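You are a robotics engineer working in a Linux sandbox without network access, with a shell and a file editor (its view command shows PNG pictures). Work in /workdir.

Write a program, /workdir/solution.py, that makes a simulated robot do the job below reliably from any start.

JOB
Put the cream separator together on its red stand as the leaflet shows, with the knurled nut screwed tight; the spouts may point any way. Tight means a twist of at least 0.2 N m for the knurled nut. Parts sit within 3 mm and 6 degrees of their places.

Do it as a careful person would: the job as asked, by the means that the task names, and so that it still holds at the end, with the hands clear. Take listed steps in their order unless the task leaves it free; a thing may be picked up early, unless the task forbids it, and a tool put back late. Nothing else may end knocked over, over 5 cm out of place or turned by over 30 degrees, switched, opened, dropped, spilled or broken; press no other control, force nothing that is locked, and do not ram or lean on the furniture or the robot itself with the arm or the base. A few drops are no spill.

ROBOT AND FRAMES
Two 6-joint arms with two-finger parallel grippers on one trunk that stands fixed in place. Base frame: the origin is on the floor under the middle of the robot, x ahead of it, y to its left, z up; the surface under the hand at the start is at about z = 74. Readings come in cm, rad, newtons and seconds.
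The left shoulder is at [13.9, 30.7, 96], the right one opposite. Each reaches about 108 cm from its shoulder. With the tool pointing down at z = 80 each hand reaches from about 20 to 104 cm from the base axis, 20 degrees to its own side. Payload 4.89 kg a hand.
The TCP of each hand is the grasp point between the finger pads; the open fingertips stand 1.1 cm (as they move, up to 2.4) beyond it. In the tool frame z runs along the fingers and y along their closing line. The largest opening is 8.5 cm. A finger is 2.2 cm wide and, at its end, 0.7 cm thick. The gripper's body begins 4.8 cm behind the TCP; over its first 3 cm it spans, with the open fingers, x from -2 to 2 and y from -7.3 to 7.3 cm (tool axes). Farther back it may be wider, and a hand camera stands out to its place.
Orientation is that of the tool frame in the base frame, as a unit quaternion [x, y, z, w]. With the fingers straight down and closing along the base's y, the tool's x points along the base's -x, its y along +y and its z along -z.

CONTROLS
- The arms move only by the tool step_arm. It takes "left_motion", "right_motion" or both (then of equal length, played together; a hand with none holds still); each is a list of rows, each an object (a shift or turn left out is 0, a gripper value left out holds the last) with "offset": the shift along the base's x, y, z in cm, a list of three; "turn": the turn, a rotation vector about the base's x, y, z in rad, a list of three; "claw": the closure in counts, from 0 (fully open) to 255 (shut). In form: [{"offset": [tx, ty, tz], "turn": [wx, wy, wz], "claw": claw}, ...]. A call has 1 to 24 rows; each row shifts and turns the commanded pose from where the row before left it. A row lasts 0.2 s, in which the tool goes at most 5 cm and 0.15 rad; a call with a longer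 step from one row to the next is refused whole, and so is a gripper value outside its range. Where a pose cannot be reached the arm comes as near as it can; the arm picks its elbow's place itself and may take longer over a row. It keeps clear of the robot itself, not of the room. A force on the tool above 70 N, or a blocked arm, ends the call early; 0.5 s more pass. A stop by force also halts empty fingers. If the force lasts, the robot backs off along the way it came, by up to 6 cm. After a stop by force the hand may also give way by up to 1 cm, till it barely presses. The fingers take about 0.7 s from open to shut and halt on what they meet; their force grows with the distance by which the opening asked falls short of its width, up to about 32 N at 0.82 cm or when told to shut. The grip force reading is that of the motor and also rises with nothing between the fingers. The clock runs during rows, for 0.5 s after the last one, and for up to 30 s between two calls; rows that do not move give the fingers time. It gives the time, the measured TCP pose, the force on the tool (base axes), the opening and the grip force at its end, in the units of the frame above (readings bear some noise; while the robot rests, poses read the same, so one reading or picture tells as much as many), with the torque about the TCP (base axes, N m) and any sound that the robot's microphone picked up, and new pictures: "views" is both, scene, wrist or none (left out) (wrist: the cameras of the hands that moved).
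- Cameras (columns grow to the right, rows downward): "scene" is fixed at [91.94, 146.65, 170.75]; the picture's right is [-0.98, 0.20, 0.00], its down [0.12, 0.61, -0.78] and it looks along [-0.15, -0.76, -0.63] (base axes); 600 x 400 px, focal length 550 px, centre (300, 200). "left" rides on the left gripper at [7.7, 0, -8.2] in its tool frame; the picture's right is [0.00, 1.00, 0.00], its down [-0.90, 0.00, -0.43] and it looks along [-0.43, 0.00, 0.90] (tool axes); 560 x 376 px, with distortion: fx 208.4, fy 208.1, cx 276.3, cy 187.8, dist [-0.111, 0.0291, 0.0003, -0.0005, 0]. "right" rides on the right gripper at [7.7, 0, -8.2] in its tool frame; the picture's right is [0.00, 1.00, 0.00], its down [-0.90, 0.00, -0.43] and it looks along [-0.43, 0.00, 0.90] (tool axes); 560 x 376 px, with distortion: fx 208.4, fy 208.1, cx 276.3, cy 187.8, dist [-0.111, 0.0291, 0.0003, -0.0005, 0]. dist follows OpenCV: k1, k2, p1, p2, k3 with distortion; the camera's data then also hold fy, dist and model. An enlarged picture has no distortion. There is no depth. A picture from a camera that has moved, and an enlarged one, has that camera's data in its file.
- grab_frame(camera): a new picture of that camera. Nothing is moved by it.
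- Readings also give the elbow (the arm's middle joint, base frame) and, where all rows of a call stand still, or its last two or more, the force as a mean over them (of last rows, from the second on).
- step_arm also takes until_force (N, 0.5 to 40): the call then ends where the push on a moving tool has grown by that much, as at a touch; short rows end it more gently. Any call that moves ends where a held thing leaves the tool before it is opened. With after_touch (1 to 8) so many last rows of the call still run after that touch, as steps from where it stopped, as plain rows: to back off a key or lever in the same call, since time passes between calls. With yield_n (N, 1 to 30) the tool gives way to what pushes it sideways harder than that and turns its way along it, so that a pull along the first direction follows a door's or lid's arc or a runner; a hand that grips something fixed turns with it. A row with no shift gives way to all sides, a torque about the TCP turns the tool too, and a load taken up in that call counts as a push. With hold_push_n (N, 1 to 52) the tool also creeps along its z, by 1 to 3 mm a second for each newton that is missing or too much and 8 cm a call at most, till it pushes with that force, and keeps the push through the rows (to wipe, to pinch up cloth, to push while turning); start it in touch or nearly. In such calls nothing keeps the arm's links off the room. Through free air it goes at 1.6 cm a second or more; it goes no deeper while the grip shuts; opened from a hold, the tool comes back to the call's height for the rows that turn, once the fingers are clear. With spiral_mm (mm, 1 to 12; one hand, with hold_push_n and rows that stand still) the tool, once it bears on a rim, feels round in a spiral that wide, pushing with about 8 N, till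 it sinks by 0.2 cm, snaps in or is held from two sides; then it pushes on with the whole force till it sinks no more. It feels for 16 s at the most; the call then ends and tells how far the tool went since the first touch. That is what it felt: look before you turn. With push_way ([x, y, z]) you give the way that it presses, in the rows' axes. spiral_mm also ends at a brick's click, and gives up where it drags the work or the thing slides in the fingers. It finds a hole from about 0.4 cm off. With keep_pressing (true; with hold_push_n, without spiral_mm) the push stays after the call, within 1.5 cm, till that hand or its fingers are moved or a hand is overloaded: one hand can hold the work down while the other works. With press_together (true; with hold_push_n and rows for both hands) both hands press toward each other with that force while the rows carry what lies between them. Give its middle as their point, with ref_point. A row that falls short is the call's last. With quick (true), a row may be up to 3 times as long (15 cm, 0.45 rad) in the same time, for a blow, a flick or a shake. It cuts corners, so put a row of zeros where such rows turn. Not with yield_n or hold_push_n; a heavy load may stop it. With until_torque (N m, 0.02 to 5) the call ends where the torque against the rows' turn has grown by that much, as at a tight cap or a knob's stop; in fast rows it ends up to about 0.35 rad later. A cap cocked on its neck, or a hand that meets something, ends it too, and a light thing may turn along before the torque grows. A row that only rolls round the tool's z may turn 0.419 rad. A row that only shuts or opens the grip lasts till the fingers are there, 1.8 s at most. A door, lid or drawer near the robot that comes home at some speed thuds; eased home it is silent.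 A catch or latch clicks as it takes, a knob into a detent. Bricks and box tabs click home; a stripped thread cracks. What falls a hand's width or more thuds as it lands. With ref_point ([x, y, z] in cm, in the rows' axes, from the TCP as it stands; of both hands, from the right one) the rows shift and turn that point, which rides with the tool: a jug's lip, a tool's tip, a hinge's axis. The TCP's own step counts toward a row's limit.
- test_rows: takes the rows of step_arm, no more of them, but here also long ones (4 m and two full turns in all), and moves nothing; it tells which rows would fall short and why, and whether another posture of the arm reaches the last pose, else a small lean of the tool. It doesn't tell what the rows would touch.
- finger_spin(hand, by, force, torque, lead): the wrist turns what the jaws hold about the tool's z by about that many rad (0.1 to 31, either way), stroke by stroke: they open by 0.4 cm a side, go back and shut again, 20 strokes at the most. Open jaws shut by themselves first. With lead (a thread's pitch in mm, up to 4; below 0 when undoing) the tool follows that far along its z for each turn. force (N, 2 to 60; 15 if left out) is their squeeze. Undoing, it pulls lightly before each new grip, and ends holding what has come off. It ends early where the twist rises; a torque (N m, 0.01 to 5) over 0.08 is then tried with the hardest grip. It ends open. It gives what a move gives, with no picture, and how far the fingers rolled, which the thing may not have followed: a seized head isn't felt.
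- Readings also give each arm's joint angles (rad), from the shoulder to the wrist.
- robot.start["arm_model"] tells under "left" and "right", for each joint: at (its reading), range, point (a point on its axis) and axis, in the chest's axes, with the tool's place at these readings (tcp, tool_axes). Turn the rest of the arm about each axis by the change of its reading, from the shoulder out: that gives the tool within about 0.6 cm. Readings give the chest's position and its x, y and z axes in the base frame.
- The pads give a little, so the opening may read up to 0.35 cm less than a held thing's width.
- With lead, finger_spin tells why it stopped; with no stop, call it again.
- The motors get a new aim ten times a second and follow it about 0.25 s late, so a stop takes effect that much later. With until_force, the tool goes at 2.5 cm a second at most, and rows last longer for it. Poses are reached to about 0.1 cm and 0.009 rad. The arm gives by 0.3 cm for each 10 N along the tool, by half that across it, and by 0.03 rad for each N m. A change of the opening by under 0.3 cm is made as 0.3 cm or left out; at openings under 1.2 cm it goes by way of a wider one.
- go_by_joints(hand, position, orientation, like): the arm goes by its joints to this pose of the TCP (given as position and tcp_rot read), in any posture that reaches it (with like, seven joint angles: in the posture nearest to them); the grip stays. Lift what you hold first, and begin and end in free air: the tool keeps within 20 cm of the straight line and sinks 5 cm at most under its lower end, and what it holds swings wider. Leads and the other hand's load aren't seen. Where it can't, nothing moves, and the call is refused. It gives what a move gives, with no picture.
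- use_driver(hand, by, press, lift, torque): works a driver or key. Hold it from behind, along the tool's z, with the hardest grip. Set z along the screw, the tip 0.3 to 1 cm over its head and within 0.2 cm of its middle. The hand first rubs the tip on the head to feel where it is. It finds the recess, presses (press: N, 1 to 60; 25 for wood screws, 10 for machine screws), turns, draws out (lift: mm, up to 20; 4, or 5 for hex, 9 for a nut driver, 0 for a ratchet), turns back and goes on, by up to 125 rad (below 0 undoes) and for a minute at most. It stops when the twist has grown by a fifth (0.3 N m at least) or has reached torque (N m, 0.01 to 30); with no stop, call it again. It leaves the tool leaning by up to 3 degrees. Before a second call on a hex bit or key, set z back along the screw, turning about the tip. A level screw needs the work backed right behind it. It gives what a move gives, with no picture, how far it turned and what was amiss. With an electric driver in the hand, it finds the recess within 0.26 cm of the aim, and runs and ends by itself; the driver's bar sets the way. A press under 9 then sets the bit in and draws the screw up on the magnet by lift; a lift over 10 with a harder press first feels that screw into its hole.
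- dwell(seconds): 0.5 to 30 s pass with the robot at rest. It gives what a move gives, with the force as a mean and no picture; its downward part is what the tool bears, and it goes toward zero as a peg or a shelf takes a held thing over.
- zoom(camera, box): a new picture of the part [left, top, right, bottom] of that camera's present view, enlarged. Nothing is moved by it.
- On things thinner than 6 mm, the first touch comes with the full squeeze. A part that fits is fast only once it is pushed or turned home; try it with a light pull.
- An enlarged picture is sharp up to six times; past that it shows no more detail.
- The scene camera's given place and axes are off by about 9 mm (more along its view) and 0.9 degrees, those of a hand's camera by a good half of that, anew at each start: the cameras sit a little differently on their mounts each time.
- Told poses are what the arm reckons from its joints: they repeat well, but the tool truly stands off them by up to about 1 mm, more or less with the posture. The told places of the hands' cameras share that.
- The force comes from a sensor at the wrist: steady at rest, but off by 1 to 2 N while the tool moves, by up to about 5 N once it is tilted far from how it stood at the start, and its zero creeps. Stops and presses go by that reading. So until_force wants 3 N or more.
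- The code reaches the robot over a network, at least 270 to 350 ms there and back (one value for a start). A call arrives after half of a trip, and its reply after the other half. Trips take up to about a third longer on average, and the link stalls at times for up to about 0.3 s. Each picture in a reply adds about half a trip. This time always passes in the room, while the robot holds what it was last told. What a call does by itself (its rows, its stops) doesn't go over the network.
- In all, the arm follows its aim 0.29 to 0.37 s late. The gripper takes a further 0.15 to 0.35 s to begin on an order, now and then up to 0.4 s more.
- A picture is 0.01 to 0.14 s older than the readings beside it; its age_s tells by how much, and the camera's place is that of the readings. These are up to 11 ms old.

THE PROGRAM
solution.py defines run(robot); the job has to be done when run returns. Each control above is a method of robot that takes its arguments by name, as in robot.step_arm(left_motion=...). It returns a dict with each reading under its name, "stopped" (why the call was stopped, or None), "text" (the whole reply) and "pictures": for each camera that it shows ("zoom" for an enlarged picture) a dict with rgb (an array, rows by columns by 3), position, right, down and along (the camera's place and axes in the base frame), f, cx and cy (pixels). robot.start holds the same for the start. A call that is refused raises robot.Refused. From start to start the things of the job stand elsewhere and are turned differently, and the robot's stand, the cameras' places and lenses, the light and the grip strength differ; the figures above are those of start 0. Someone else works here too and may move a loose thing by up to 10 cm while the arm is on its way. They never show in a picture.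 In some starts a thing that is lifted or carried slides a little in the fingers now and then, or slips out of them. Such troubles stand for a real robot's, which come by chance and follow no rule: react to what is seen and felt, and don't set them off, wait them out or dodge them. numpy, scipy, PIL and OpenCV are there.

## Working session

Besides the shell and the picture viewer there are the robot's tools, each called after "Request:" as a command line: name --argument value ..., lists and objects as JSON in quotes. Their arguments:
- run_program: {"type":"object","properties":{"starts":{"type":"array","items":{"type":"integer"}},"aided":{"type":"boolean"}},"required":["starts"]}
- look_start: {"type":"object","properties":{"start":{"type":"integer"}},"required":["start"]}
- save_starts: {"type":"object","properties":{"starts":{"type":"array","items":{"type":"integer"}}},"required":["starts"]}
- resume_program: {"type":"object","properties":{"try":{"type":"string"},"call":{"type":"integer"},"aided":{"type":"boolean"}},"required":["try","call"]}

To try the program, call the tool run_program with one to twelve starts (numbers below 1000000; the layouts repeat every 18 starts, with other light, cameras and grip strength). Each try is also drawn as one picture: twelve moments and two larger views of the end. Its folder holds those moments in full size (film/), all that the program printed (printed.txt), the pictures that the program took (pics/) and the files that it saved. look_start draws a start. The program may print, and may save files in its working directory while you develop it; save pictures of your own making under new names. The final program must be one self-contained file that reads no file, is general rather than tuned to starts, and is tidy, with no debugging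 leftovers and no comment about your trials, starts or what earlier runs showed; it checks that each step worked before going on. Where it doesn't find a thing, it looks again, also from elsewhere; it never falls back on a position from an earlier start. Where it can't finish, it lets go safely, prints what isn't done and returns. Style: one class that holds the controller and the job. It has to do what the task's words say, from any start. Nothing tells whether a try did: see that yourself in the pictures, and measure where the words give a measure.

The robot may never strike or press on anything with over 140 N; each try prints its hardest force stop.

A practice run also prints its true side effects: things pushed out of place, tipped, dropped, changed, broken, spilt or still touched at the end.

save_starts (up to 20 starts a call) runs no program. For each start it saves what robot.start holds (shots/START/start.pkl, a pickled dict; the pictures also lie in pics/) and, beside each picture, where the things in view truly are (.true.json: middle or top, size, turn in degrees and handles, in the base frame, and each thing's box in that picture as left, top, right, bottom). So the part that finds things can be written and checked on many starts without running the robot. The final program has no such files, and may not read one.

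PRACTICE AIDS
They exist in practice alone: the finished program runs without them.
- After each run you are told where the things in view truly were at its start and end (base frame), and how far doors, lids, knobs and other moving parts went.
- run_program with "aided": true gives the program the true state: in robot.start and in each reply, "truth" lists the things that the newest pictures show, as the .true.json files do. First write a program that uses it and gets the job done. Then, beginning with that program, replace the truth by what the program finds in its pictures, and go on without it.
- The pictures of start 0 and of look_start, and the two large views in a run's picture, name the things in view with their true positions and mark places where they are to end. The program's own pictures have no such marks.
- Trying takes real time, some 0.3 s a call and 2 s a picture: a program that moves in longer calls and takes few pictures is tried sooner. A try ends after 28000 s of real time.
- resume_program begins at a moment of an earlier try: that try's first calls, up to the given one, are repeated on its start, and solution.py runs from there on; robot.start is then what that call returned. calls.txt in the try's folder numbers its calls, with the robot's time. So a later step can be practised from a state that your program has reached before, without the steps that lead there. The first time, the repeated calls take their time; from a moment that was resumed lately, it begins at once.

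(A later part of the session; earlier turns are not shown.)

Request:
run_program --starts '[12,27,36,37,38,41,42,44,45,46,47,49]' --aided true

```text
start 12: the program ran to its end; ended at 262 s after 125 calls; force stops 0; side effects: none; picture: runs/021_start12/film.png
truly, at the start (base frame, cm): bowl bottom middle [53.6, 36.7, 78.6], turned -155.0 degrees; rubber ring middle [59.9, 4.0, 76.1], turned -146.0 degrees; skimming disc middle [44.7, 23.4, 77.5], turned -139.0 degrees; skimming disc middle [38.2, 17.9, 77.5], turned -139.0 degrees; skimming disc middle [31.8, 12.3, 77.5], turned -139.0 degrees; skimming disc middle [50.2, 17.0, 77.5], turned -139.0 degrees; skimming disc middle [43.8, 11.4, 77.5], turned -139.0 degrees; necked disc middle [37.4, 5.9, 78.2], turned -139.0 degrees; bowl hood middle [65.5, 20.5, 77.6], turned -155.0 degrees; skim milk spout middle [110.3, 47.4, 77.5], turned -138.0 degrees; cream spout middle [86.6, 43.1, 75.6], turned 48.0 degrees; float chamber middle [75.2, 53.5, 76.3], turned -152.0 degrees; float middle [68.2, 43.2, 75.4], turned -126.0 degrees; milk tank middle [91.4, 67.9, 77.9], turned -131.0 degrees; tap plug middle [50.7, -0.1, 79.5], turned -132.0 degrees; knurled nut middle [44.0, -8.0, 74.6], turned -142.0 degrees
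truly, at the end (base frame, cm): bowl bottom middle [53.6, 36.7, 78.6], turned -155.0 degrees; rubber ring middle [59.9, 4.0, 76.1], turned -146.0 degrees; skimming disc middle [44.7, 23.4, 77.5], turned -139.0 degrees; skimming disc middle [38.2, 17.9, 77.5], turned -139.0 degrees; skimming disc middle [31.8, 12.3, 77.5], turned -139.0 degrees; skimming disc middle [50.2, 17.0, 77.5], turned -139.0 degrees; skimming disc middle [43.8, 11.4, 77.5], turned -139.0 degrees; necked disc middle [37.4, 5.9, 78.2], turned -139.0 degrees; bowl hood middle [65.5, 20.5, 77.6], turned -155.0 degrees; skim milk spout middle [68.8, 30.1, 85.6], turned -107.0 degrees; cream spout middle [71.7, 34.3, 90.1], turned 34.0 degrees; float chamber middle [69.6, 33.0, 93.4], turned -151.0 degrees; float middle [69.7, 33.0, 94.0], turned -126.0 degrees; milk tank middle [69.6, 32.9, 99.0], turned -131.0 degrees; tap plug middle [69.6, 32.8, 101.1], turned -132.0 degrees; knurled nut middle [44.0, -8.0, 74.6], turned -142.0 degrees
The separator is put together.

start 27: the program ran to its end; ended at 268 s after 131 calls; force stops 0; side effects: none; picture: runs/021_start27/film.png
truly, at the start (base frame, cm): bowl bottom middle [53.7, 35.5, 78.6], turned -150.0 degrees; rubber ring middle [56.3, 5.5, 76.1], turned -132.0 degrees; skimming disc middle [41.3, 23.8, 77.5], turned -124.0 degrees; skimming disc middle [36.5, 16.8, 77.5], turned -124.0 degrees; skimming disc middle [31.7, 9.8, 77.5], turned -124.0 degrees; skimming disc middle [48.3, 19.0, 77.5], turned -124.0 degrees; skimming disc middle [43.5, 12.0, 77.5], turned -124.0 degrees; necked disc middle [38.7, 5.0, 78.2], turned -124.0 degrees; bowl hood middle [64.4, 21.4, 77.6], turned -156.0 degrees; skim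 milk spout middle [110.2, 41.8, 77.5], turned -104.0 degrees; cream spout middle [85.0, 46.6, 75.6], turned 46.0 degrees; float chamber middle [72.2, 54.1, 76.3], turned -132.0 degrees; float middle [62.8, 42.4, 75.4], turned -111.0 degrees; milk tank middle [91.4, 67.3, 77.9], turned -131.0 degrees; tap plug middle [49.0, -3.2, 79.5], turned -155.0 degrees; knurled nut middle [52.7, -15.0, 74.6], turned -169.0 degrees
truly, at the end (base frame, cm): bowl bottom middle [53.7, 35.5, 78.6], turned -150.0 degrees; rubber ring middle [56.3, 5.5, 76.1], turned -132.0 degrees; skimming disc middle [41.3, 23.8, 77.5], turned -124.0 degrees; skimming disc middle [36.5, 16.8, 77.5], turned -124.0 degrees; skimming disc middle [31.7, 9.8, 77.5], turned -124.0 degrees; skimming disc middle [48.3, 19.0, 77.5], turned -124.0 degrees; skimming disc middle [43.5, 12.0, 77.5], turned -124.0 degrees; necked disc middle [38.7, 5.0, 78.2], turned -124.0 degrees; bowl hood middle [64.4, 21.4, 77.6], turned -156.0 degrees; skim milk spout middle [69.0, 30.1, 85.6], turned -103.0 degrees; cream spout middle [71.2, 34.7, 90.1], turned 47.0 degrees; float chamber middle [69.5, 32.9, 93.4], turned -115.0 degrees; float middle [69.7, 32.9, 94.0], turned -113.0 degrees; milk tank middle [69.4, 32.9, 99.0], turned -131.0 degrees; tap plug middle [69.5, 32.8, 101.1], turned -155.0 degrees; knurled nut middle [52.7, -15.0, 74.6], turned -169.0 degrees
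The separator is put together.

start 36: the program ran to its end; ended at 255 s after 121 calls; force stops 0; side effects: none; picture: runs/021_start36/film.png
truly, at the start (base frame, cm): bowl bottom middle [57.4, 40.1, 78.6], turned -145.0 degrees; rubber ring middle [61.5, 5.4, 76.1], turned -134.0 degrees; skimming disc middle [42.2, 26.6, 77.5], turned -135.0 degrees; skimming disc middle [36.2, 20.6, 77.5], turned -135.0 degrees; skimming disc middle [30.2, 14.5, 77.5], turned -135.0 degrees; skimming disc middle [48.2, 20.7, 77.5], turned -135.0 degrees; skimming disc middle [42.2, 14.6, 77.5], turned -135.0 degrees; necked disc middle [36.3, 8.6, 78.2], turned -135.0 degrees; bowl hood middle [62.9, 21.2, 77.6], turned -120.0 degrees; skim milk spout middle [108.9, 44.1, 77.5], turned -140.0 degrees; cream spout middle [85.5, 40.4, 75.6], turned 42.0 degrees; float chamber middle [77.0, 56.8, 76.3], turned -142.0 degrees; float middle [66.0, 44.8, 75.4], turned -146.0 degrees; milk tank middle [90.5, 67.5, 77.9], turned -135.0 degrees; tap plug middle [49.9, 0.2, 79.5], turned -109.0 degrees; knurled nut middle [59.0, -7.2, 74.6], turned -169.0 degrees
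truly, at the end (base frame, cm): bowl bottom middle [57.4, 40.1, 78.6], turned -145.0 degrees; rubber ring middle [61.5, 5.4, 76.1], turned -134.0 degrees; skimming disc middle [42.2, 26.6, 77.5], turned -135.0 degrees; skimming disc middle [36.2, 20.6, 77.5], turned -135.0 degrees; skimming disc middle [30.2, 14.5, 77.5], turned -135.0 degrees; skimming disc middle [48.2, 20.7, 77.5], turned -135.0 degrees; skimming disc middle [42.2, 14.6, 77.5], turned -135.0 degrees; necked disc middle [36.3, 8.6, 78.2], turned -135.0 degrees; bowl hood middle [62.9, 21.2, 77.6], turned -120.0 degrees; skim milk spout middle [67.9, 30.5, 85.6], turned -125.0 degrees; cream spout middle [71.5, 34.5, 90.1], turned 42.0 degrees; float chamber middle [69.6, 32.9, 93.4], turned -157.0 degrees; float middle [69.6, 32.9, 94.0], turned -145.0 degrees; milk tank middle [69.6, 32.8, 99.0], turned -132.0 degrees; tap plug middle [69.7, 32.8, 101.1], turned -109.0 degrees; knurled nut middle [59.0, -7.2, 74.6], turned -169.0 degrees
The separator is put together.

start 37: the program ran to its end; ended at 207 s after 96 calls; force stops 0; side effects: none; picture: runs/021_start37/film.png
truly, at the start (base frame, cm): bowl bottom middle [54.4, 38.6, 78.6], turned -129.0 degrees; rubber ring middle [62.0, 2.9, 76.1], turned -128.0 degrees; skimming disc middle [41.3, 22.7, 77.5], turned -127.0 degrees; skimming disc middle [36.1, 15.9, 77.5], turned -127.0 degrees; skimming disc middle [31.0, 9.1, 77.5], turned -127.0 degrees; skimming disc middle [48.0, 17.5, 77.5], turned -127.0 degrees; skimming disc middle [42.9, 10.8, 77.5], turned -127.0 degrees; necked disc middle [37.7, 4.0, 78.2], turned -127.0 degrees; bowl hood middle [59.3, 27.3, 77.6], turned -137.0 degrees; skim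 milk spout middle [109.8, 44.3, 77.5], turned -156.0 degrees; cream spout middle [87.6, 45.2, 75.6], turned 45.0 degrees; float chamber middle [74.0, 53.7, 76.3], turned -120.0 degrees; float middle [65.7, 43.9, 75.4], turned -132.0 degrees; milk tank middle [91.7, 67.3, 77.9], turned -135.0 degrees; tap plug middle [54.5, -3.7, 79.5], turned -99.0 degrees; knurled nut middle [63.7, -13.8, 74.6], turned -97.0 degrees
truly, at the end (base frame, cm): bowl bottom middle [54.4, 38.6, 78.6], turned -129.0 degrees; rubber ring middle [62.0, 2.9, 76.1], turned -128.0 degrees; skimming disc middle [31.0, 9.1, 77.5], turned -127.0 degrees; skimming disc middle [48.0, 17.5, 77.5], turned -127.0 degrees; skimming disc middle [42.9, 10.8, 77.5], turned -127.0 degrees; necked disc middle [37.7, 4.0, 78.2], turned -127.0 degrees; bowl hood middle [59.3, 27.3, 77.6], turned -137.0 degrees; skim milk spout middle [66.8, 32.6, 85.6], turned -173.0 degrees; cream spout middle [71.4, 34.6, 90.1], turned 44.0 degrees; float chamber middle [69.6, 32.9, 93.4], turned -105.0 degrees; float middle [69.6, 32.8, 94.0], turned -132.0 degrees; milk tank middle [91.7, 67.3, 77.9], turned -135.0 degrees; tap plug middle [54.5, -3.7, 79.5], turned -99.0 degrees; knurled nut middle [63.7, -13.8, 74.6], turned -97.0 degrees
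Trying again: the milk tank is not where it was
Trying again: the milk tank is out of reach
Trying again: the milk tank is out of reach
Trying again: the milk tank is out of reach
Trying again: the milk tank is out of reach
Trying again: the milk tank is out of reach
Trying again: the milk tank is out of reach
Not finished: the milk tank could not be fitted. Not fitted: skimming disc, skimming disc, skimming disc, necked disc, bowl hood, knurled nut, skim milk spout, cream spout, float chamber, float, milk tank, tap plug.

start 38: the program ran to its end; ended at 264 s after 129 calls; force stops 0; side effects: none; picture: runs/021_start38/film.png
truly, at the start (base frame, cm): bowl bottom middle [52.1, 33.4, 78.6], turned -113.0 degrees; rubber ring middle [62.0, 1.5, 76.1], turned -138.0 degrees; skimming disc middle [40.8, 23.2, 77.5], turned -138.0 degrees; skimming disc middle [34.5, 17.5, 77.5], turned -138.0 degrees; skimming disc middle [28.1, 11.9, 77.5], turned -138.0 degrees; skimming disc middle [46.5, 16.8, 77.5], turned -138.0 degrees; skimming disc middle [40.1, 11.2, 77.5], turned -138.0 degrees; necked disc middle [33.8, 5.5, 78.2], turned -138.0 degrees; bowl hood middle [59.4, 25.1, 77.6], turned -136.0 degrees; skim milk spout middle [110.3, 41.8, 77.5], turned -116.0 degrees; cream spout middle [88.1, 42.0, 75.6], turned 45.0 degrees; float chamber middle [77.0, 54.1, 76.3], turned -142.0 degrees; float middle [67.2, 46.2, 75.4], turned -131.0 degrees; milk tank middle [91.2, 67.5, 77.9], turned -136.0 degrees; tap plug middle [48.8, 5.0, 79.5], turned -166.0 degrees; knurled nut middle [54.7, -11.9, 74.6], turned -166.0 degrees
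truly, at the end (base frame, cm): bowl bottom middle [52.1, 33.4, 78.6], turned -113.0 degrees; rubber ring middle [62.0, 1.5, 76.1], turned -138.0 degrees; skimming disc middle [40.8, 23.2, 77.5], turned -138.0 degrees; skimming disc middle [34.5, 17.5, 77.5], turned -138.0 degrees; skimming disc middle [28.1, 11.9, 77.5], turned -138.0 degrees; skimming disc middle [46.5, 16.8, 77.5], turned -138.0 degrees; skimming disc middle [40.1, 11.2, 77.5], turned -138.0 degrees; necked disc middle [33.8, 5.5, 78.2], turned -138.0 degrees; bowl hood middle [59.4, 25.1, 77.6], turned -136.0 degrees; skim milk spout middle [69.0, 30.0, 85.6], turned -101.0 degrees; cream spout middle [71.2, 34.6, 90.1], turned 46.0 degrees; float chamber middle [69.5, 32.9, 93.4], turned -126.0 degrees; float middle [69.4, 32.9, 94.0], turned -131.0 degrees; milk tank middle [69.6, 32.9, 99.0], turned -132.0 degrees; tap plug middle [69.6, 32.8, 101.1], turned -166.0 degrees; knurled nut middle [54.7, -11.9, 74.6], turned -166.0 degrees
Trying again: the float is not where it was
The separator is put together.

start 41: the program ran to its end; ended at 291 s after 134 calls; force stops 0; side effects: none; picture: runs/021_start41/film.png
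truly, at the start (base frame, cm): bowl bottom middle [52.8, 32.1, 78.6], turned -108.0 degrees; rubber ring middle [60.4, 2.0, 76.1], turned -130.0 degrees; skimming disc middle [41.7, 21.2, 77.5], turned -131.0 degrees; skimming disc middle [36.1, 14.8, 77.5], turned -131.0 degrees; skimming disc middle [30.6, 8.3, 77.5], turned -131.0 degrees; skimming disc middle [48.1, 15.7, 77.5], turned -131.0 degrees; skimming disc middle [42.6, 9.2, 77.5], turned -131.0 degrees; necked disc middle [37.0, 2.8, 78.2], turned -131.0 degrees; bowl hood middle [64.0, 22.3, 77.6], turned -141.0 degrees; skim milk spout middle [106.4, 53.1, 77.5], turned -136.0 degrees; cream spout middle [84.7, 40.0, 75.6], turned 49.0 degrees; float chamber middle [77.2, 55.5, 76.3], turned -139.0 degrees; float middle [57.5, 42.8, 75.4], turned -118.0 degrees; milk tank middle [92.3, 66.1, 77.9], turned -133.0 degrees; tap plug middle [50.3, -3.6, 79.5], turned -104.0 degrees; knurled nut middle [61.5, -14.5, 74.6], turned -141.0 degrees
truly, at the end (base frame, cm): rubber ring middle [60.4, 2.0, 76.1], turned -130.0 degrees; skimming disc middle [36.1, 14.8, 77.5], turned -131.0 degrees; skimming disc middle [30.6, 8.3, 77.5], turned -131.0 degrees; skimming disc middle [48.1, 15.7, 77.5], turned -131.0 degrees; skimming disc middle [42.6, 9.2, 77.5], turned -131.0 degrees; necked disc middle [37.0, 2.8, 78.2], turned -131.0 degrees; bowl hood middle [64.0, 22.3, 77.6], turned -141.0 degrees; skim milk spout middle [67.5, 30.9, 85.6], turned -137.0 degrees; cream spout middle [71.1, 34.8, 90.1], turned 52.0 degrees; float chamber middle [69.7, 32.8, 93.4], turned -124.0 degrees; milk tank middle [69.7, 32.9, 99.0], turned -125.0 degrees; tap plug middle [69.6, 32.9, 101.0], turned -101.0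 degrees; knurled nut middle [61.5, -14.5, 74.6], turned -141.0 degrees
Trying again: the skim milk spout slipped from the fingers
The separator is put together.

start 42: the program ran to its end; ended at 263 s after 121 calls; force stops 0; side effects: none; picture: runs/021_start42/film.png
truly, at the start (base frame, cm): bowl bottom middle [51.1, 33.6, 78.6], turned -164.0 degrees; rubber ring middle [66.1, 2.9, 76.1], turned -109.0 degrees; skimming disc middle [42.3, 21.5, 77.5], turned -135.0 degrees; skimming disc middle [36.3, 15.4, 77.5], turned -135.0 degrees; skimming disc middle [30.3, 9.4, 77.5], turned -135.0 degrees; skimming disc middle [48.3, 15.5, 77.5], turned -135.0 degrees; skimming disc middle [42.3, 9.5, 77.5], turned -135.0 degrees; necked disc middle [36.4, 3.4, 78.2], turned -135.0 degrees; bowl hood middle [60.5, 20.3, 77.6], turned -132.0 degrees; skim milk spout middle [108.4, 51.9, 77.5], turned -135.0 degrees; cream spout middle [83.1, 42.2, 75.6], turned 50.0 degrees; float chamber middle [76.4, 57.3, 76.3], turned -147.0 degrees; float middle [63.8, 42.2, 75.4], turned -149.0 degrees; milk tank middle [93.7, 65.4, 77.9], turned -139.0 degrees; tap plug middle [52.8, 0.3, 79.5], turned -148.0 degrees; knurled nut middle [44.9, -9.7, 74.6], turned -99.0 degrees
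truly, at the end (base frame, cm): bowl bottom middle [51.1, 33.6, 78.6], turned -164.0 degrees; rubber ring middle [66.1, 2.9, 76.1], turned -109.0 degrees; skimming disc middle [42.3, 21.5, 77.5], turned -135.0 degrees; skimming disc middle [36.3, 15.4, 77.5], turned -135.0 degrees; skimming disc middle [30.3, 9.4, 77.5], turned -135.0 degrees; skimming disc middle [48.3, 15.5, 77.5], turned -135.0 degrees; skimming disc middle [42.3, 9.5, 77.5], turned -135.0 degrees; necked disc middle [36.4, 3.4, 78.2], turned -135.0 degrees; bowl hood middle [60.5, 20.3, 77.6], turned -132.0 degrees; skim milk spout middle [67.0, 31.4, 85.6], turned -151.0 degrees; cream spout middle [70.6, 35.1, 90.1], turned 65.0 degrees; float chamber middle [69.5, 32.8, 93.4], turned -162.0 degrees; float middle [69.6, 33.0, 94.0], turned -149.0 degrees; milk tank middle [69.5, 32.8, 99.0], turned -136.0 degrees; tap plug middle [69.6, 32.8, 101.1], turned -148.0 degrees; knurled nut middle [44.9, -9.7, 74.6], turned -99.0 degrees
The separator is put together.

start 44: the program ran to its end; ended at 278 s after 129 calls; force stops 0; side effects: none; picture: runs/021_start44/film.png
truly, at the start (base frame, cm): bowl bottom middle [50.4, 30.8, 78.6], turned -118.0 degrees; rubber ring middle [59.0, 5.6, 76.1], turned -122.0 degrees; skimming disc middle [44.0, 21.2, 77.5], turned -135.0 degrees; skimming disc middle [37.9, 15.3, 77.5], turned -135.0 degrees; skimming disc middle [31.8, 9.3, 77.5], turned -135.0 degrees; skimming disc middle [49.9, 15.2, 77.5], turned -135.0 degrees; skimming disc middle [43.9, 9.2, 77.5], turned -135.0 degrees; necked disc middle [37.8, 3.3, 78.2], turned -135.0 degrees; bowl hood middle [61.7, 22.2, 77.6], turned -124.0 degrees; skim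 milk spout middle [111.0, 48.1, 77.5], turned -135.0 degrees; cream spout middle [87.6, 45.2, 75.6], turned 45.0 degrees; float chamber middle [75.1, 52.9, 76.3], turned -126.0 degrees; float middle [65.8, 41.9, 75.4], turned -118.0 degrees; milk tank middle [93.3, 65.1, 77.9], turned -138.0 degrees; tap plug middle [49.8, 0.4, 79.5], turned -121.0 degrees; knurled nut middle [61.6, -13.6, 74.6], turned -99.0 degrees
truly, at the end (base frame, cm): bowl bottom middle [50.4, 30.8, 78.6], turned -118.0 degrees; rubber ring middle [59.0, 5.6, 76.1], turned -122.0 degrees; skimming disc middle [44.0, 21.2, 77.5], turned -135.0 degrees; skimming disc middle [37.9, 15.3, 77.5], turned -135.0 degrees; skimming disc middle [31.8, 9.3, 77.5], turned -135.0 degrees; skimming disc middle [49.9, 15.2, 77.5], turned -135.0 degrees; skimming disc middle [43.9, 9.2, 77.5], turned -135.0 degrees; necked disc middle [37.8, 3.3, 78.2], turned -135.0 degrees; bowl hood middle [61.7, 22.2, 77.6], turned -124.0 degrees; skim milk spout middle [68.2, 30.3, 85.6], turned -120.0 degrees; cream spout middle [71.4, 34.5, 90.1], turned 44.0 degrees; float chamber middle [69.6, 32.8, 93.4], turned -110.0 degrees; float middle [69.6, 32.9, 94.0], turned -118.0 degrees; milk tank middle [69.5, 32.9, 99.0], turned -135.0 degrees; tap plug middle [69.6, 32.9, 101.1], turned -121.0 degrees; knurled nut middle [61.6, -13.6, 74.6], turned -99.0 degrees
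Trying again: the skim milk spout is not where it was
The separator is put together.

start 45: the program ran to its end; ended at 265 s after 125 calls; force stops 0; side effects: none; picture: runs/021_start45/film.png
truly, at the start (base frame, cm): bowl bottom middle [53.8, 35.5, 78.6], turned -150.0 degrees; rubber ring middle [56.3, 5.5, 76.1], turned -132.0 degrees; skimming disc middle [41.3, 23.8, 77.5], turned -124.0 degrees; skimming disc middle [36.5, 16.8, 77.5], turned -124.0 degrees; skimming disc middle [31.7, 9.8, 77.5], turned -124.0 degrees; skimming disc middle [48.3, 19.0, 77.5], turned -124.0 degrees; skimming disc middle [43.5, 12.0, 77.5], turned -124.0 degrees; necked disc middle [38.7, 5.0, 78.2], turned -124.0 degrees; bowl hood middle [64.4, 21.4, 77.6], turned -156.0 degrees; skim milk spout middle [110.2, 41.7, 77.5], turned -104.0 degrees; cream spout middle [85.1, 46.6, 75.6], turned 46.0 degrees; float chamber middle [72.2, 54.1, 76.3], turned -132.0 degrees; float middle [62.8, 42.4, 75.4], turned -111.0 degrees; milk tank middle [91.4, 67.2, 77.9], turned -131.0 degrees; tap plug middle [49.0, -3.2, 79.5], turned -155.0 degrees; knurled nut middle [52.7, -15.1, 74.6], turned -169.0 degrees
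truly, at the end (base frame, cm): rubber ring middle [56.3, 5.5, 76.1], turned -132.0 degrees; skimming disc middle [36.5, 16.8, 77.5], turned -124.0 degrees; skimming disc middle [31.7, 9.8, 77.5], turned -124.0 degrees; skimming disc middle [48.3, 19.0, 77.5], turned -124.0 degrees; skimming disc middle [43.5, 12.0, 77.5], turned -124.0 degrees; necked disc middle [38.7, 5.0, 78.2], turned -124.0 degrees; bowl hood middle [64.4, 21.4, 77.6], turned -156.0 degrees; skim milk spout middle [69.0, 30.0, 85.6], turned -103.0 degrees; cream spout middle [71.3, 34.7, 90.1], turned 47.0 degrees; float chamber middle [69.6, 32.9, 93.4], turned -118.0 degrees; float middle [69.7, 32.7, 94.0], turned -112.0 degrees; milk tank middle [69.6, 32.9, 99.0], turned -130.0 degrees; tap plug middle [69.7, 32.8, 101.0], turned -155.0 degrees; knurled nut middle [52.7, -15.1, 74.6], turned -169.0 degrees
The separator is put together.

start 46: the program ran to its end; ended at 263 s after 129 calls; force stops 0; side effects: none; picture: runs/021_start46/film.png
truly, at the start (base frame, cm): bowl bottom middle [54.1, 32.6, 78.6], turned -137.0 degrees; rubber ring middle [61.2, 8.1, 76.1], turned -141.0 degrees; skimming disc middle [42.7, 23.2, 77.5], turned -131.0 degrees; skimming disc middle [37.2, 16.8, 77.5], turned -131.0 degrees; skimming disc middle [31.7, 10.4, 77.5], turned -131.0 degrees; skimming disc middle [49.2, 17.7, 77.5], turned -131.0 degrees; skimming disc middle [43.6, 11.3, 77.5], turned -131.0 degrees; necked disc middle [38.1, 4.8, 78.2], turned -131.0 degrees; bowl hood middle [60.3, 22.3, 77.6], turned -133.0 degrees; skim milk spout middle [110.7, 47.2, 77.5], turned -123.0 degrees; cream spout middle [85.1, 43.6, 75.6], turned 50.0 degrees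; float chamber middle [74.3, 53.2, 76.3], turned -132.0 degrees; float middle [64.0, 43.7, 75.4], turned -126.0 degrees; milk tank middle [97.6, 61.0, 77.9], turned -130.0 degrees; tap plug middle [53.2, -1.5, 79.5], turned -171.0 degrees; knurled nut middle [63.9, -6.3, 74.6], turned -109.0 degrees
truly, at the end (base frame, cm): bowl bottom middle [54.1, 32.6, 78.6], turned -137.0 degrees; rubber ring middle [61.2, 8.1, 76.1], turned -141.0 degrees; skimming disc middle [31.7, 10.4, 77.5], turned -131.0 degrees; skimming disc middle [49.2, 17.7, 77.5], turned -131.0 degrees; skimming disc middle [43.6, 11.3, 77.5], turned -131.0 degrees; necked disc middle [38.1, 4.8, 78.2], turned -131.0 degrees; bowl hood middle [60.3, 22.3, 77.6], turned -133.0 degrees; skim milk spout middle [67.4, 31.1, 85.6], turned -142.0 degrees; cream spout middle [71.3, 34.7, 90.1], turned 49.0 degrees; float chamber middle [69.6, 32.9, 93.4], turned -116.0 degrees; float middle [69.5, 33.1, 94.0], turned -126.0 degrees; milk tank middle [69.7, 32.9, 99.0], turned -131.0 degrees; tap plug middle [69.7, 32.8, 101.1], turned -171.0 degrees; knurled nut middle [63.9, -6.3, 74.6], turned -109.0 degrees
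The separator is put together.

start 47: the program ran to its end; ended at 238 s after 118 calls; force stops 0; side effects: none; picture: runs/021_start47/film.png
truly, at the start (base frame, cm): bowl bottom middle [53.8, 33.5, 78.6], turned -121.0 degrees; rubber ring middle [61.0, 3.6, 76.1], turned -156.0 degrees; skimming disc middle [45.1, 23.1, 77.5], turned -132.0 degrees; skimming disc middle [39.4, 16.8, 77.5], turned -132.0 degrees; skimming disc middle [33.7, 10.4, 77.5], turned -132.0 degrees; skimming disc middle [51.4, 17.4, 77.5], turned -132.0 degrees; skimming disc middle [45.7, 11.1, 77.5], turned -132.0 degrees; necked disc middle [40.0, 4.7, 78.2], turned -132.0 degrees; bowl hood middle [62.5, 22.5, 77.6], turned -111.0 degrees; skim milk spout middle [107.1, 44.5, 77.5], turned -139.0 degrees; cream spout middle [87.6, 45.2, 75.6], turned 45.0 degrees; float chamber middle [73.9, 53.9, 76.3], turned -123.0 degrees; float middle [63.8, 43.6, 75.4], turned -116.0 degrees; milk tank middle [93.3, 64.4, 77.9], turned -135.0 degrees; tap plug middle [50.8, -5.8, 79.5], turned -173.0 degrees; knurled nut middle [42.6, -9.0, 74.6], turned -139.0 degrees
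truly, at the end (base frame, cm): bowl bottom middle [53.8, 33.5, 78.6], turned -121.0 degrees; rubber ring middle [61.0, 3.6, 76.1], turned -156.0 degrees; skimming disc middle [45.1, 23.1, 77.5], turned -132.0 degrees; skimming disc middle [39.4, 16.8, 77.5], turned -132.0 degrees; skimming disc middle [33.7, 10.4, 77.5], turned -132.0 degrees; skimming disc middle [51.4, 17.4, 77.5], turned -132.0 degrees; skimming disc middle [45.7, 11.1, 77.5], turned -132.0 degrees; necked disc middle [40.0, 4.7, 78.2], turned -132.0 degrees; bowl hood middle [62.5, 22.5, 77.6], turned -111.0 degrees; skim milk spout middle [68.0, 30.5, 85.6], turned -123.0 degrees; cream spout middle [71.3, 34.7, 90.1], turned 45.0 degrees; float chamber middle [69.6, 32.9, 93.4], turned -108.0 degrees; milk tank middle [69.6, 32.9, 99.0], turned -140.0 degrees; tap plug middle [69.6, 32.9, 101.1], turned -173.0 degrees; knurled nut middle [42.6, -9.0, 74.6], turned -139.0 degrees
The separator is put together.

start 49: the program ran to its end; ended at 250 s after 124 calls; force stops 0; side effects: none; picture: runs/021_start49/film.png
truly, at the start (base frame, cm): bowl bottom middle [54.4, 33.2, 78.6], turned -117.0 degrees; rubber ring middle [58.8, 5.8, 76.1], turned -138.0 degrees; skimming disc middle [42.1, 20.9, 77.5], turned -134.0 degrees; skimming disc middle [36.1, 14.8, 77.5], turned -134.0 degrees; skimming disc middle [30.2, 8.7, 77.5], turned -134.0 degrees; skimming disc middle [48.2, 15.0, 77.5], turned -134.0 degrees; skimming disc middle [42.2, 8.9, 77.5], turned -134.0 degrees; necked disc middle [36.3, 2.8, 78.2], turned -134.0 degrees; bowl hood middle [65.1, 17.0, 77.6], turned -117.0 degrees; skim milk spout middle [111.2, 41.9, 77.5], turned -109.0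 degrees; cream spout middle [86.0, 41.4, 75.6], turned 52.0 degrees; float chamber middle [76.8, 53.4, 76.3], turned -138.0 degrees; float middle [66.3, 45.4, 75.4], turned -162.0 degrees; milk tank middle [90.8, 67.6, 77.9], turned -131.0 degrees; tap plug middle [45.8, -1.9, 79.5], turned -139.0 degrees; knurled nut middle [64.1, -10.5, 74.6], turned -159.0 degrees
truly, at the end (base frame, cm): bowl bottom middle [54.4, 33.2, 78.6], turned -117.0 degrees; rubber ring middle [58.8, 5.8, 76.1], turned -138.0 degrees; skimming disc middle [30.2, 8.7, 77.5], turned -134.0 degrees; skimming disc middle [48.2, 15.0, 77.5], turned -134.0 degrees; skimming disc middle [42.2, 8.9, 77.5], turned -134.0 degrees; necked disc middle [36.3, 2.8, 78.2], turned -134.0 degrees; bowl hood middle [65.1, 17.0, 77.6], turned -117.0 degrees; skim milk spout middle [70.2, 30.0, 85.6], turned -80.0 degrees; cream spout middle [70.7, 35.0, 90.1], turned 66.0 degrees; float chamber middle [69.7, 32.8, 93.4], turned -153.0 degrees; float middle [69.5, 32.8, 94.0], turned -162.0 degrees; milk tank middle [69.6, 32.9, 99.0], turned -135.0 degrees; tap plug middle [69.7, 32.9, 101.0], turned -139.0 degrees; knurled nut middle [64.1, -10.5, 74.6], turned -159.0 degrees
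The separator is put together.
```

```bash
cd /workdir; for d in runs/021_start*; do echo "== $d"; grep -A40 "ADD tap plug" $d/log.txt | grep -E "plug foot|tube|hover 2|force=12|spiral|push" | sed 's/the force on the tool.*//; s/tilt \[[^]]*\]//; s/ T .*gap [0-9.]*//' | cut -c10-150 ; done; awk '$1>=84' runs/021_start37/log.txt | cut -c1-200 | head -20; grep -i "tank" runs/021_start37/log.txt | head -3 | cut -c1-400
```

```text
== runs/021_start12
    fit plug foot q0.29 [ 69.57  32.86 102.58] d [0.   0.02 0.  ]  TRUE [69.5 32.9] [102.7, 112.2] tilt 0 yaw -132.0
    fit tube q0.71 [69.6  32.93 96.3 ] d [-0.04  0.08 -0.  ]  TRUE [69.6 32.9] [95.1, 103.0] tilt 0 yaw -131.0
   hover 2.2 [0.06 0.01 2.22] [ 69.62  32.91 108.66]
    play l 19 force=12 [ 69.61  32.92 106.38] F 0.1 -0.2 8.3 
== runs/021_start27
    fit plug foot q0.28 [ 69.58  33.18 102.58] d [0.02 0.09 0.  ]  TRUE [69.6 33.1] [102.6, 112.1] tilt 1 yaw -155.0
    fit tube q0.74 [69.46 32.99 96.31] d [-0.1  -0.06 -0.  ]  TRUE [69.5 32.9] [95.1, 103.0] tilt 0 yaw -131.0
   hover 2.2 [ 0.04 -0.05  2.22] [ 69.41  32.88 108.64]
    play l 19 force=12 [ 69.39  32.88 107.69] F 0.3 -0.6 -1.5 | STOP row 12 (left hand): 
== runs/021_start36
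    fit plug foot q0.34 [ 69.63  32.77 102.66] d [ 0.02 -0.01  0.  ]  TRUE [69.7 32.8] [102.7, 112.3] tilt 0 yaw -108.0
    fit tube q0.75 [69.6  32.77 96.29] d [ 0.01 -0.01 -0.  ]  TRUE [69.6 32.8] [95.1, 103.0] tilt 0 yaw -132.0
   hover 2.2 [-0.02 -0.    2.2 ] [ 69.63  32.82 108.64]
    play l 19 force=12 [ 69.7   32.83 107.03] F 0.1 -0.5 0.1 | STOP row 17 (left hand): 
== runs/021_start37
== runs/021_start38
    fit plug foot q0.34 [ 69.66  32.85 102.68] d [ 0.08 -0.01  0.  ]  TRUE [69.5 32.9] [102.8, 112.3] tilt 1 yaw -166.0
    fit tube q0.90 [69.64 32.84 96.31] d [ 0.01  0.02 -0.  ]  TRUE [69.6 32.9] [95.1, 103.0] tilt 0 yaw -132.0
   hover 2.2 [-0.02 -0.09  2.22] [ 69.47  32.82 108.74]
    play l 19 force=12 [ 69.49  32.84 107.86] F 0.2 -0.1 1.2 | STOP row 13 (left hand): 
== runs/021_start41
    fit plug foot q0.33 [ 69.82  32.89 102.58] d [-0.01  0.01 -0.  ]  TRUE [69.8 33. ] [102.5, 112.1] tilt 1 yaw -104.0
    fit tube q0.95 [69.71 32.82 96.29] d [-0.1  -0.05 -0.  ]  TRUE [69.6 32.9] [95.1, 103.0] tilt 0 yaw -125.0
   hover 2.2 [0.03 0.   2.14] [ 69.73  32.92 108.61]
    play l 19 force=12 [ 69.71  32.94 107.92] F -0.2 0.7 0.3 | STOP row 11 (left hand): 
== runs/021_start42
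    fit plug foot q0.31 [ 69.55  33.14 102.69] d [-0.05  0.06  0.  ]  TRUE [69.6 33. ] [102.7, 112.2] tilt 1 yaw -148.0
    fit tube q0.63 [69.52 32.96 96.3 ] d [-0.06 -0.1  -0.  ]  TRUE [69.5 32.8] [95.1, 103.0] tilt 0 yaw -136.0
   hover 2.2 [-0.03  0.01  2.23] [ 69.54  32.92 108.68]
    play l 19 force=12 [ 69.61  32.84 107.81] F -0.4 -0.9 1.5 | STOP row 12 (left hand): 
== runs/021_start44
    fit plug foot q0.27 [ 69.61  32.91 102.61] d [ 0.01 -0.03 -0.  ]  TRUE [69.5 33. ] [102.6, 112.1] tilt 0 yaw -121.0
    fit tube q0.66 [69.64 32.73 96.31] d [ 0.02 -0.22 -0.  ]  TRUE [69.5 32.9] [95.1, 103.0] tilt 0 yaw -135.0
   hover 2.2 [0.02 0.07 2.26] [ 69.61  32.82 108.68]
    play l 19 force=12 [ 69.62  32.79 107.7 ] F 0.9 -0.3 -0.3 | STOP row 12 (left hand): 
== runs/021_start45
    fit plug foot q0.30 [ 69.48  32.92 102.61] d [-0.02  0.09  0.  ]  TRUE [69.5 32.9] [102.5, 112.1] tilt 1 yaw -155.0
    fit tube q0.75 [69.59 32.84 96.32] d [ 0.01 -0.03 -0.  ]  TRUE [69.6 32.9] [95.1, 103.0] tilt 0 yaw -130.0
   hover 2.2 [-0.01 -0.01  2.22] [ 69.66  32.75 108.6 ]
    play l 19 force=12 [ 69.72  32.72 106.42] F -1.3 0.2 11.9 
== runs/021_start46
    fit plug foot q0.31 [ 69.99  32.94 102.64] d [0.04 0.04 0.  ]  TRUE [69.8 32.9] [102.7, 112.2] tilt 1 yaw -171.0
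    fit tube q0.83 [69.82 32.95 96.29] d [-0.04  0.01 -0.  ]  TRUE [69.7 32.9] [95.1, 103.0] tilt 0 yaw -131.0
   hover 2.2 [-0.02 -0.07  2.14] [ 69.71  32.8  108.56]
    play l 19 force=12 [ 69.72  32.81 107.1 ] F -0.5 -0.8 1.0 | STOP row 16 (left hand): 
== runs/021_start47
    fit plug foot q0.33 [ 69.53  32.92 102.62] d [-0.01  0.    0.  ]  TRUE [69.6 32.8] [102.6, 112.2] tilt 1 yaw -173.0
    fit tube q0.73 [69.52 32.94 96.31] d [-0.03  0.02 -0.  ]  TRUE [69.6 32.9] [95.1, 103.0] tilt 0 yaw -140.0
   hover 2.2 [ 0.02 -0.    2.17] [ 69.59  32.93 108.66]
    play l 19 force=12 [ 69.58  32.94 107.88] F 0.4 -0.2 0.8 | STOP row 12 (left hand): 
== runs/021_start49
    fit plug foot q0.32 [ 69.69  32.82 102.54] d [0.07 0.01 0.  ]  TRUE [69.7 32.9] [102.6, 112.1] tilt 0 yaw -139.0
    fit tube q0.86 [69.61 32.81 96.29] d [-0.02  0.03 -0.  ]  TRUE [69.6 32.9] [95.1, 103.0] tilt 0 yaw -135.0
   hover 2.2 [ 0.08 -0.    2.22] [ 69.65  32.84 108.65]
    play l 19 force=12 [ 69.62  32.84 107.19] F 0.2 -0.6 2.2 | STOP row 17 (left hand): 
 85   181    fit milk tank q0.76 [91.68 67.24 73.98] d [-0.14  0.06 -0.01] tilt [ 0. -0.] TRUE [91.7 67.3] [74.0, 81.9] tilt 0 yaw -135.0
 85   181 PRINT Trying again: the milk tank is not where it was
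 88   184 recognise  MISSING ['milk tank']
 91   187 recognise  MISSING ['milk tank']
 94   190 recognise  MISSING ['milk tank']
 94   190 FALLEN milk tank [91.82 67.19 73.99] (array([91.78, 68.2 , 81.96]), 'low 74.34 tilt 154') best q 0.84 9 s TRUE [91.7 67.3] [74.0, 81.9] tilt 0 yaw -135.0
 94   190 PRINT Trying again: the milk tank is out of reach
 94   190 PRINT Trying again: the milk tank is out of reach
 94   190 PRINT Trying again: the milk tank is out of reach
 94   190 PRINT Trying again: the milk tank is out of reach
 94   190 PRINT Trying again: the milk tank is out of reach
 94   190 PRINT Trying again: the milk tank is out of reach
 94   190 PRINT Not finished: the milk tank could not be fitted. Not fitted: skimming disc, skimming disc, skimming disc, necked disc, bowl hood, knurled nut, skim milk spout, cream spout, float chamb
 96   207 END
 83   177 ADD milk tank
 83   177   grip milk tank [84.01 71.69 81.83  1.05 -0.17 -0.  ]
 85   181    fit milk tank q0.76 [91.68 67.24 73.98] d [-0.14  0.06 -0.01] tilt [ 0. -0.] TRUE [91.7 67.3] [74.0, 81.9] tilt 0 yaw -135.0
```

```bash
cd /workdir; grep -h "_mm" runs/021_start*/log.txt | cut -c1-170; echo; awk '$1>=252 && $1<=272' runs/014_start3/log.txt | cut -c1-200;  echo; awk '$1>=96 && $1<=150' runs/014_start3/log.txt | grep -v "play\|grip" | cut -c1-200; echo;  awk '$1>=112 && $1<=128' runs/014_start5/log.txt | cut -c1-200; echo; awk '$1>=83 && $1<=108' runs/014_start8/log.txt | cut -c1-200
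```

```text
126   275    play l 4 ush_n=12 _mm=3 ay=[0, 0, -1] [ 69.56  32.98 107.39] F -0.1 0.5 8.8 T -0.11 0.04 0.0 gap 1.77 

252   458    play r 1 [ 59.31 -24.57 101.71] F 1.2 0.6 -0.2 T -0.09 0.16 -0.02 gap 0.0 
252   458 DROP skimming disc 7 [ 59.31 -24.57 101.71]
252   458 PRINT Trying again: the skimming disc slipped from the fingers
255   460 recognise skimming 64.8,-11.4 MISSING []
255   460   grip skimming disc [ 64.83 -11.4   76.01   0.79  -0.     0.  ]
257   464    fit skimming disc q0.78 [ 64.94 -11.2   73.96] d [ 0.11  0.2  -0.04] tilt [-0.  0.] TRUE [ 64.9 -11.1] [74.0, 76.0] tilt 0 yaw 140.0
257   464    fit skimming disc q0.79 [ 64.95 -11.19  73.91] d [ 0.13  0.21 -0.09] tilt [-0.1 -0.1] TRUE [ 64.9 -11.1] [74.0, 76.0] tilt 0 yaw 140.0
259   470    play r 6 force=8 [ 64.96 -11.19  75.97] F 0.8 0.1 -0.2 T -0.02 0.1 0.02 gap 7.2 
260   472    play r 1 [ 64.95 -11.18  76.  ] F 0.9 0.0 2.4 T -0.01 0.16 0.02 gap 5.76 
263   478    fit skimming disc q0.87 [ 72.59 -26.26  94.15] d [ 0.07  0.02 -0.12] tilt [ 0.  -0.4] TRUE [ 72.5 -26.1] [94.2, 96.3] tilt 0 yaw 155.0
266   487    play r 15 force=5 [ 72.48 -26.21  87.59] F 0.2 1.3 0.1 T -0.13 0.01 0.01 gap 5.76 
266   487   lowered False foot over table 11.46 seat 10.95
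268   489    fit skimming disc q0.82 [ 72.53 -26.21  84.38] d [ 0.01  0.02 -0.58] tilt [ 0.1 -0.3] TRUE [ 72.5 -26.1] [84.4, 86.5] tilt 0 yaw 156.0
270   492    fit skimming disc q0.75 [ 72.45 -26.19  84.66] d [-0.08  0.05 -0.29] tilt [0.7 0.6] TRUE [ 72.5 -26.1] [84.4, 86.5] tilt 0 yaw 156.0
270   492   inspect skimming disc False miss [-0.08  0.05 -0.29]
270   492   grip skimming disc [ 72.46 -26.2   86.62   1.05   0.01  -0.01]
272   495    fit skimming disc q0.58 [ 72.46 -26.25  84.65] d [ 0.01 -0.06 -0.01] tilt [0.7 0.6] TRUE [ 72.5 -26.1] [84.4, 86.5] tilt 0 yaw 156.0
272   495    fit skimming disc q0.66 [ 72.55 -26.18  84.32] d [ 0.11  0.01 -0.34] tilt [ 0.1 -0.3] TRUE [ 72.5 -26.1] [84.4, 86.5] tilt 0 yaw 156.0

 96   188 DROP skimming disc 5 [ 60.6  -20.4  101.61]
 96   188 PRINT Trying again: the skimming disc slipped from the fingers
 99   190 recognise skimming 102.4,-33.3 MISSING []
101   196    fit skimming disc q-0.00 [102.57 -33.46  74.01] d [ 0.18 -0.13  0.  ] tilt [0. 0.] TRUE [ 72.5 -26.1] [83.9, 86.0] tilt 0 yaw -170.0
101   196    fit skimming disc q-0.00 [102.39 -33.34  74.01] d [-0.   -0.01  0.  ] tilt [0. 0.] TRUE [ 72.5 -26.1] [83.9, 86.0] tilt 0 yaw -170.0
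101   196 PRINT Trying again: the skimming disc is not where it was
104   198 recognise  MISSING ['skimming disc']
107   201 recognise  MISSING ['skimming disc']
110   205 recognise  MISSING ['skimming disc']
110   205 FALLEN skimming disc [102.39 -33.33  74.  ] None best q 0.63 20 s TRUE [ 72.5 -26.1] [83.9, 86.0] tilt 0 yaw -170.0
113   228 recognise skimming 56.4,-19.4 MISSING []
115   233    fit skimming disc q0.22 [ 57.06 -18.62  74.  ] d [ 0.68  0.79 -0.01] tilt [-0.  0.] TRUE [ 55.  -19.4] [74.0, 76.0] tilt 180 yaw -3.0
115   233    fit skimming disc q0.35 [ 56.25 -19.38  74.31] d [-0.13  0.03  0.3 ] tilt [-5.3 19.2] TRUE [ 55.  -19.4] [74.0, 76.0] tilt 180 yaw -3.0
115   233 PRINT Trying again: the skimming disc is not where it was
118   237 recognise  MISSING ['skimming disc']
121   240 recognise  MISSING ['skimming disc']
124   244 recognise  MISSING ['skimming disc']
124   244 FALLEN skimming disc [102.39 -33.33  74.  ] None best q 0.64 20 s TRUE [ 72.5 -26.1] [83.9, 86.0] tilt 0 yaw -170.0
127   269 recognise skimming 54.4,-19.8 MISSING []
129   274    fit skimming disc q0.19 [ 55.14 -19.19  76.45] d [ 0.72  0.62 -0.  ] tilt [-0.  0.] TRUE [ 55.  -19.4] [74.0, 76.0] tilt 180 yaw -3.0
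129   274    fit skimming disc q0.63 [ 55.31 -19.57  74.83] d [ 0.89  0.24 -1.63] tilt [  2.9 -39. ] TRUE [ 55.  -19.4] [74.0, 76.0] tilt 180 yaw -3.0
131   277    fit skimming disc q0.50 [ 55.24 -19.59  74.83] d [-0.07 -0.03  0.  ] tilt [  2.9 -39. ] TRUE [ 55.  -19.4] [74.0, 76.0] tilt 180 yaw -3.0
131   277    fit skimming disc q0.61 [ 55.47 -19.56  74.66] d [ 0.16  0.01 -0.17] tilt [  2.9 -45.4] TRUE [ 55.  -19.4] [74.0, 76.0] tilt 180 yaw -3.0
133   280    fit skimming disc q0.55 [ 55.36 -19.51  74.65] d [-0.1   0.05 -0.  ] tilt [  2.9 -45.4] TRUE [ 55.  -19.4] [74.0, 76.0] tilt 180 yaw -3.0
133   280    fit skimming disc q0.65 [ 55.35 -19.57  74.72] d [-0.11 -0.02  0.07] tilt [  4.9 -38.6] TRUE [ 55.  -19.4] [74.0, 76.0] tilt 180 yaw -3.0
140   298    fit skimming disc q0.40 [ 72.62 -26.3   94.16] d [ 0.02 -0.11 -0.1 ] tilt [ 1.3 -1.6] TRUE [ 72.6 -26.2] [91.8, 97.6] tilt 141 yaw 55.0
141   298    fit skimming disc q0.52 [ 72.67 -26.24  93.88] d [ 0.07 -0.04 -0.38] tilt [ 6.6 -3.1] TRUE [ 72.6 -26.2] [91.8, 97.6] tilt 141 yaw 55.0
144   304   lowered True foot over table 18.52 seat 10.45
146   306    fit skimming disc q0.36 [ 72.48 -26.3   94.19] d [-0.02 -0.04 -0.1 ] tilt [ 4.7 -2.5] TRUE [ 72.4 -26.2] [92.0, 98.4] tilt 129 yaw 55.0
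147   306    fit skimming disc q0.49 [ 72.37 -26.35  94.08] d [-0.13 -0.09 -0.2 ] tilt [ 5.9 -4.8] TRUE [ 72.4 -26.2] [92.0, 98.4] tilt 129 yaw 55.0
150   312   lowered True foot over table 18.30 seat 10.45

112   222    play l 1 [ 55.8   26.95 101.65] F 0.0 -0.6 -0.2 T 0.07 -0.02 -0.03 gap 0.0 
112   222 DROP skimming disc 6 [ 55.8   26.95 101.65]
112   222 PRINT Trying again: the skimming disc slipped from the fingers
115   224 recognise skimming 49.3,28.1 MISSING []
115   224   grip skimming disc [49.32 28.09 75.99 -0.26  0.   -0.  ]
117   227    fit skimming disc q0.30 [48.58 28.3  74.  ] d [-0.74  0.21  0.01] tilt [ 0. -0.] TRUE [49.1 28.1] [73.9, 76.4] tilt 177 yaw -148.0
117   227    fit skimming disc q0.69 [49.51 28.04 74.78] d [ 0.19 -0.05  0.79] tilt [-12.  -35.9] TRUE [49.1 28.1] [73.9, 76.4] tilt 177 yaw -148.0
117   227   grip skimming disc [48.86 28.25 76.31 -0.32 -0.   -0.26]
119   230    fit skimming disc q0.43 [49.43 28.02 74.77] d [-0.08 -0.02 -0.01] tilt [-12.  -35.9] TRUE [49.1 28.1] [73.9, 76.4] tilt 177 yaw -148.0
119   230    fit skimming disc q0.66 [49.78 27.9  74.62] d [ 0.28 -0.14 -0.16] tilt [-19.7 -54.6] TRUE [49.1 28.1] [73.9, 76.4] tilt 177 yaw -148.0
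119   230   grip skimming disc [48.75 28.27 75.93 -0.35 -0.   -0.41]
121   233    fit skimming disc q0.43 [49.64 27.92 74.63] d [-0.14  0.02  0.01] tilt [-19.7 -54.6] TRUE [49.1 28.1] [73.9, 76.4] tilt 177 yaw -148.0
121   233    fit skimming disc q0.54 [49.95 27.8  74.56] d [ 0.17 -0.1  -0.06] tilt [-24.  -62.8] TRUE [49.1 28.1] [73.9, 76.4] tilt 177 yaw -148.0
123   239    play l 6 force=8 [48.62 28.31 75.95] F -0.6 -0.3 0.9 T 0.09 -0.02 -0.02 gap 7.25 
124   241    play l 1 [48.55 28.27 76.25] F -2.3 -0.6 9.1 T 0.02 -0.11 -0.01 gap 5.65 
127   248    fit skimming disc q0.38 [70.   32.43 94.36] d [ 0.25 -0.35  0.07] tilt [4.8 7.1] TRUE [69.6 33. ] [90.8, 98.7] tilt 122 yaw -149.0
128   248    fit skimming disc q0.40 [69.56 32.83 94.06] d [-0.19  0.04 -0.24] tilt [15.2 15.2] TRUE [69.6 33. ] [90.8, 98.7] tilt 122 yaw -149.0

 83   167    play l 1 [ 59.83  24.03 101.56] F -0.3 0.1 0.0 T -0.01 -0.04 0.0 gap 0.0 
 83   167 DROP skimming disc 5 [ 59.83  24.03 101.56]
 83   167 PRINT Trying again: the skimming disc slipped from the fingers
 86   169 recognise skimming 53.0,23.8 MISSING []
 86   169   grip skimming disc [52.99 23.82 76.    0.26 -0.   -0.  ]
 88   173    fit skimming disc q0.88 [53.02 23.85 73.96] d [ 0.03  0.03 -0.04] tilt [-0.  0.] TRUE [52.9 23.9] [74.0, 76.0] tilt 0 yaw -138.0
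 88   173    fit skimming disc q0.89 [53.03 23.85 73.92] d [ 0.04  0.03 -0.08] tilt [-0.3  0.2] TRUE [52.9 23.9] [74.0, 76.0] tilt 0 yaw -138.0
 90   179    play l 6 force=8 [52.98 23.8  76.03] F 0.3 -0.4 0.8 T 0.04 0.05 0.02 gap 7.15 
 91   183    play l 1 [53.25 23.68 78.19] F -0.5 0.0 21.9 T -0.07 0.05 0.04 gap 2.27 | STOP row 1 (left hand): the force on the tool pas
 92   187 PRINT Trying again: the fingers did not close on the skimming disc
 92   187   grip skimming disc [53.02 23.85 75.96  0.26 -0.    0.  ]
 94   189    fit skimming disc q0.86 [53.18 23.75 73.93] d [ 0.16 -0.1  -0.03] tilt [-0.  0.] TRUE [53.1 23.8] [74.0, 76.0] tilt 0 yaw -142.0
 94   189    fit skimming disc q0.87 [53.18 23.74 73.9 ] d [ 0.17 -0.1  -0.06] tilt [-0.3  0.2] TRUE [53.1 23.8] [74.0, 76.0] tilt 0 yaw -142.0
 96   195    play l 6 force=8 [53.18 23.76 75.96] F 0.0 -0.4 0.2 T 0.06 0.0 0.02 gap 7.23 
 97   197    play l 1 [53.18 23.75 75.98] F 0.1 0.3 -0.1 T -0.05 0.01 0.02 gap 5.68 
 99   205    play l 21 [69.78 32.83 96.23] F -0.9 0.5 0.7 T -0.07 -0.13 0.01 gap 3.52 | STOP row 21 (left hand): the held thing left the 
100   205    fit skimming disc q0.13 [70.51 32.62 94.33] d [ 0.73 -0.2   0.13] tilt [1.6 5.5] TRUE [67.   9.4] [73.9, 80.2] tilt 65 yaw 93.0
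101   205    fit skimming disc q0.26 [69.69 32.94 93.94] d [-0.08  0.12 -0.25] tilt [ 6.  28.9] TRUE [65.1  8.6] [74.0, 77.0] tilt 9 yaw 127.0
104   211    play l 16 force=5 [69.82 32.82 94.18] F -0.5 0.2 0.6 T -0.05 -0.05 0.01 gap 0.0 | STOP row 3 (left hand): the force on the tool cha
104   211 PRINT Trying again: the skimming disc slipped from the fingers
107   213 recognise skimming 65.3,8.2 MISSING []
107   213 PRINT Trying again: the skimming disc is out of reach
107   213 PRINT Trying again: the skimming disc is out of reach
107   213 PRINT Trying again: the skimming disc is out of reach
107   213 PRINT Trying again: the skimming disc is out of reach
107   213 GIVEUP the skimming disc could not be fitted
107   213 ADD skimming disc
107   213   grip skimming disc [43.95 21.15 77.8   0.26 -0.   -0.  ]
```

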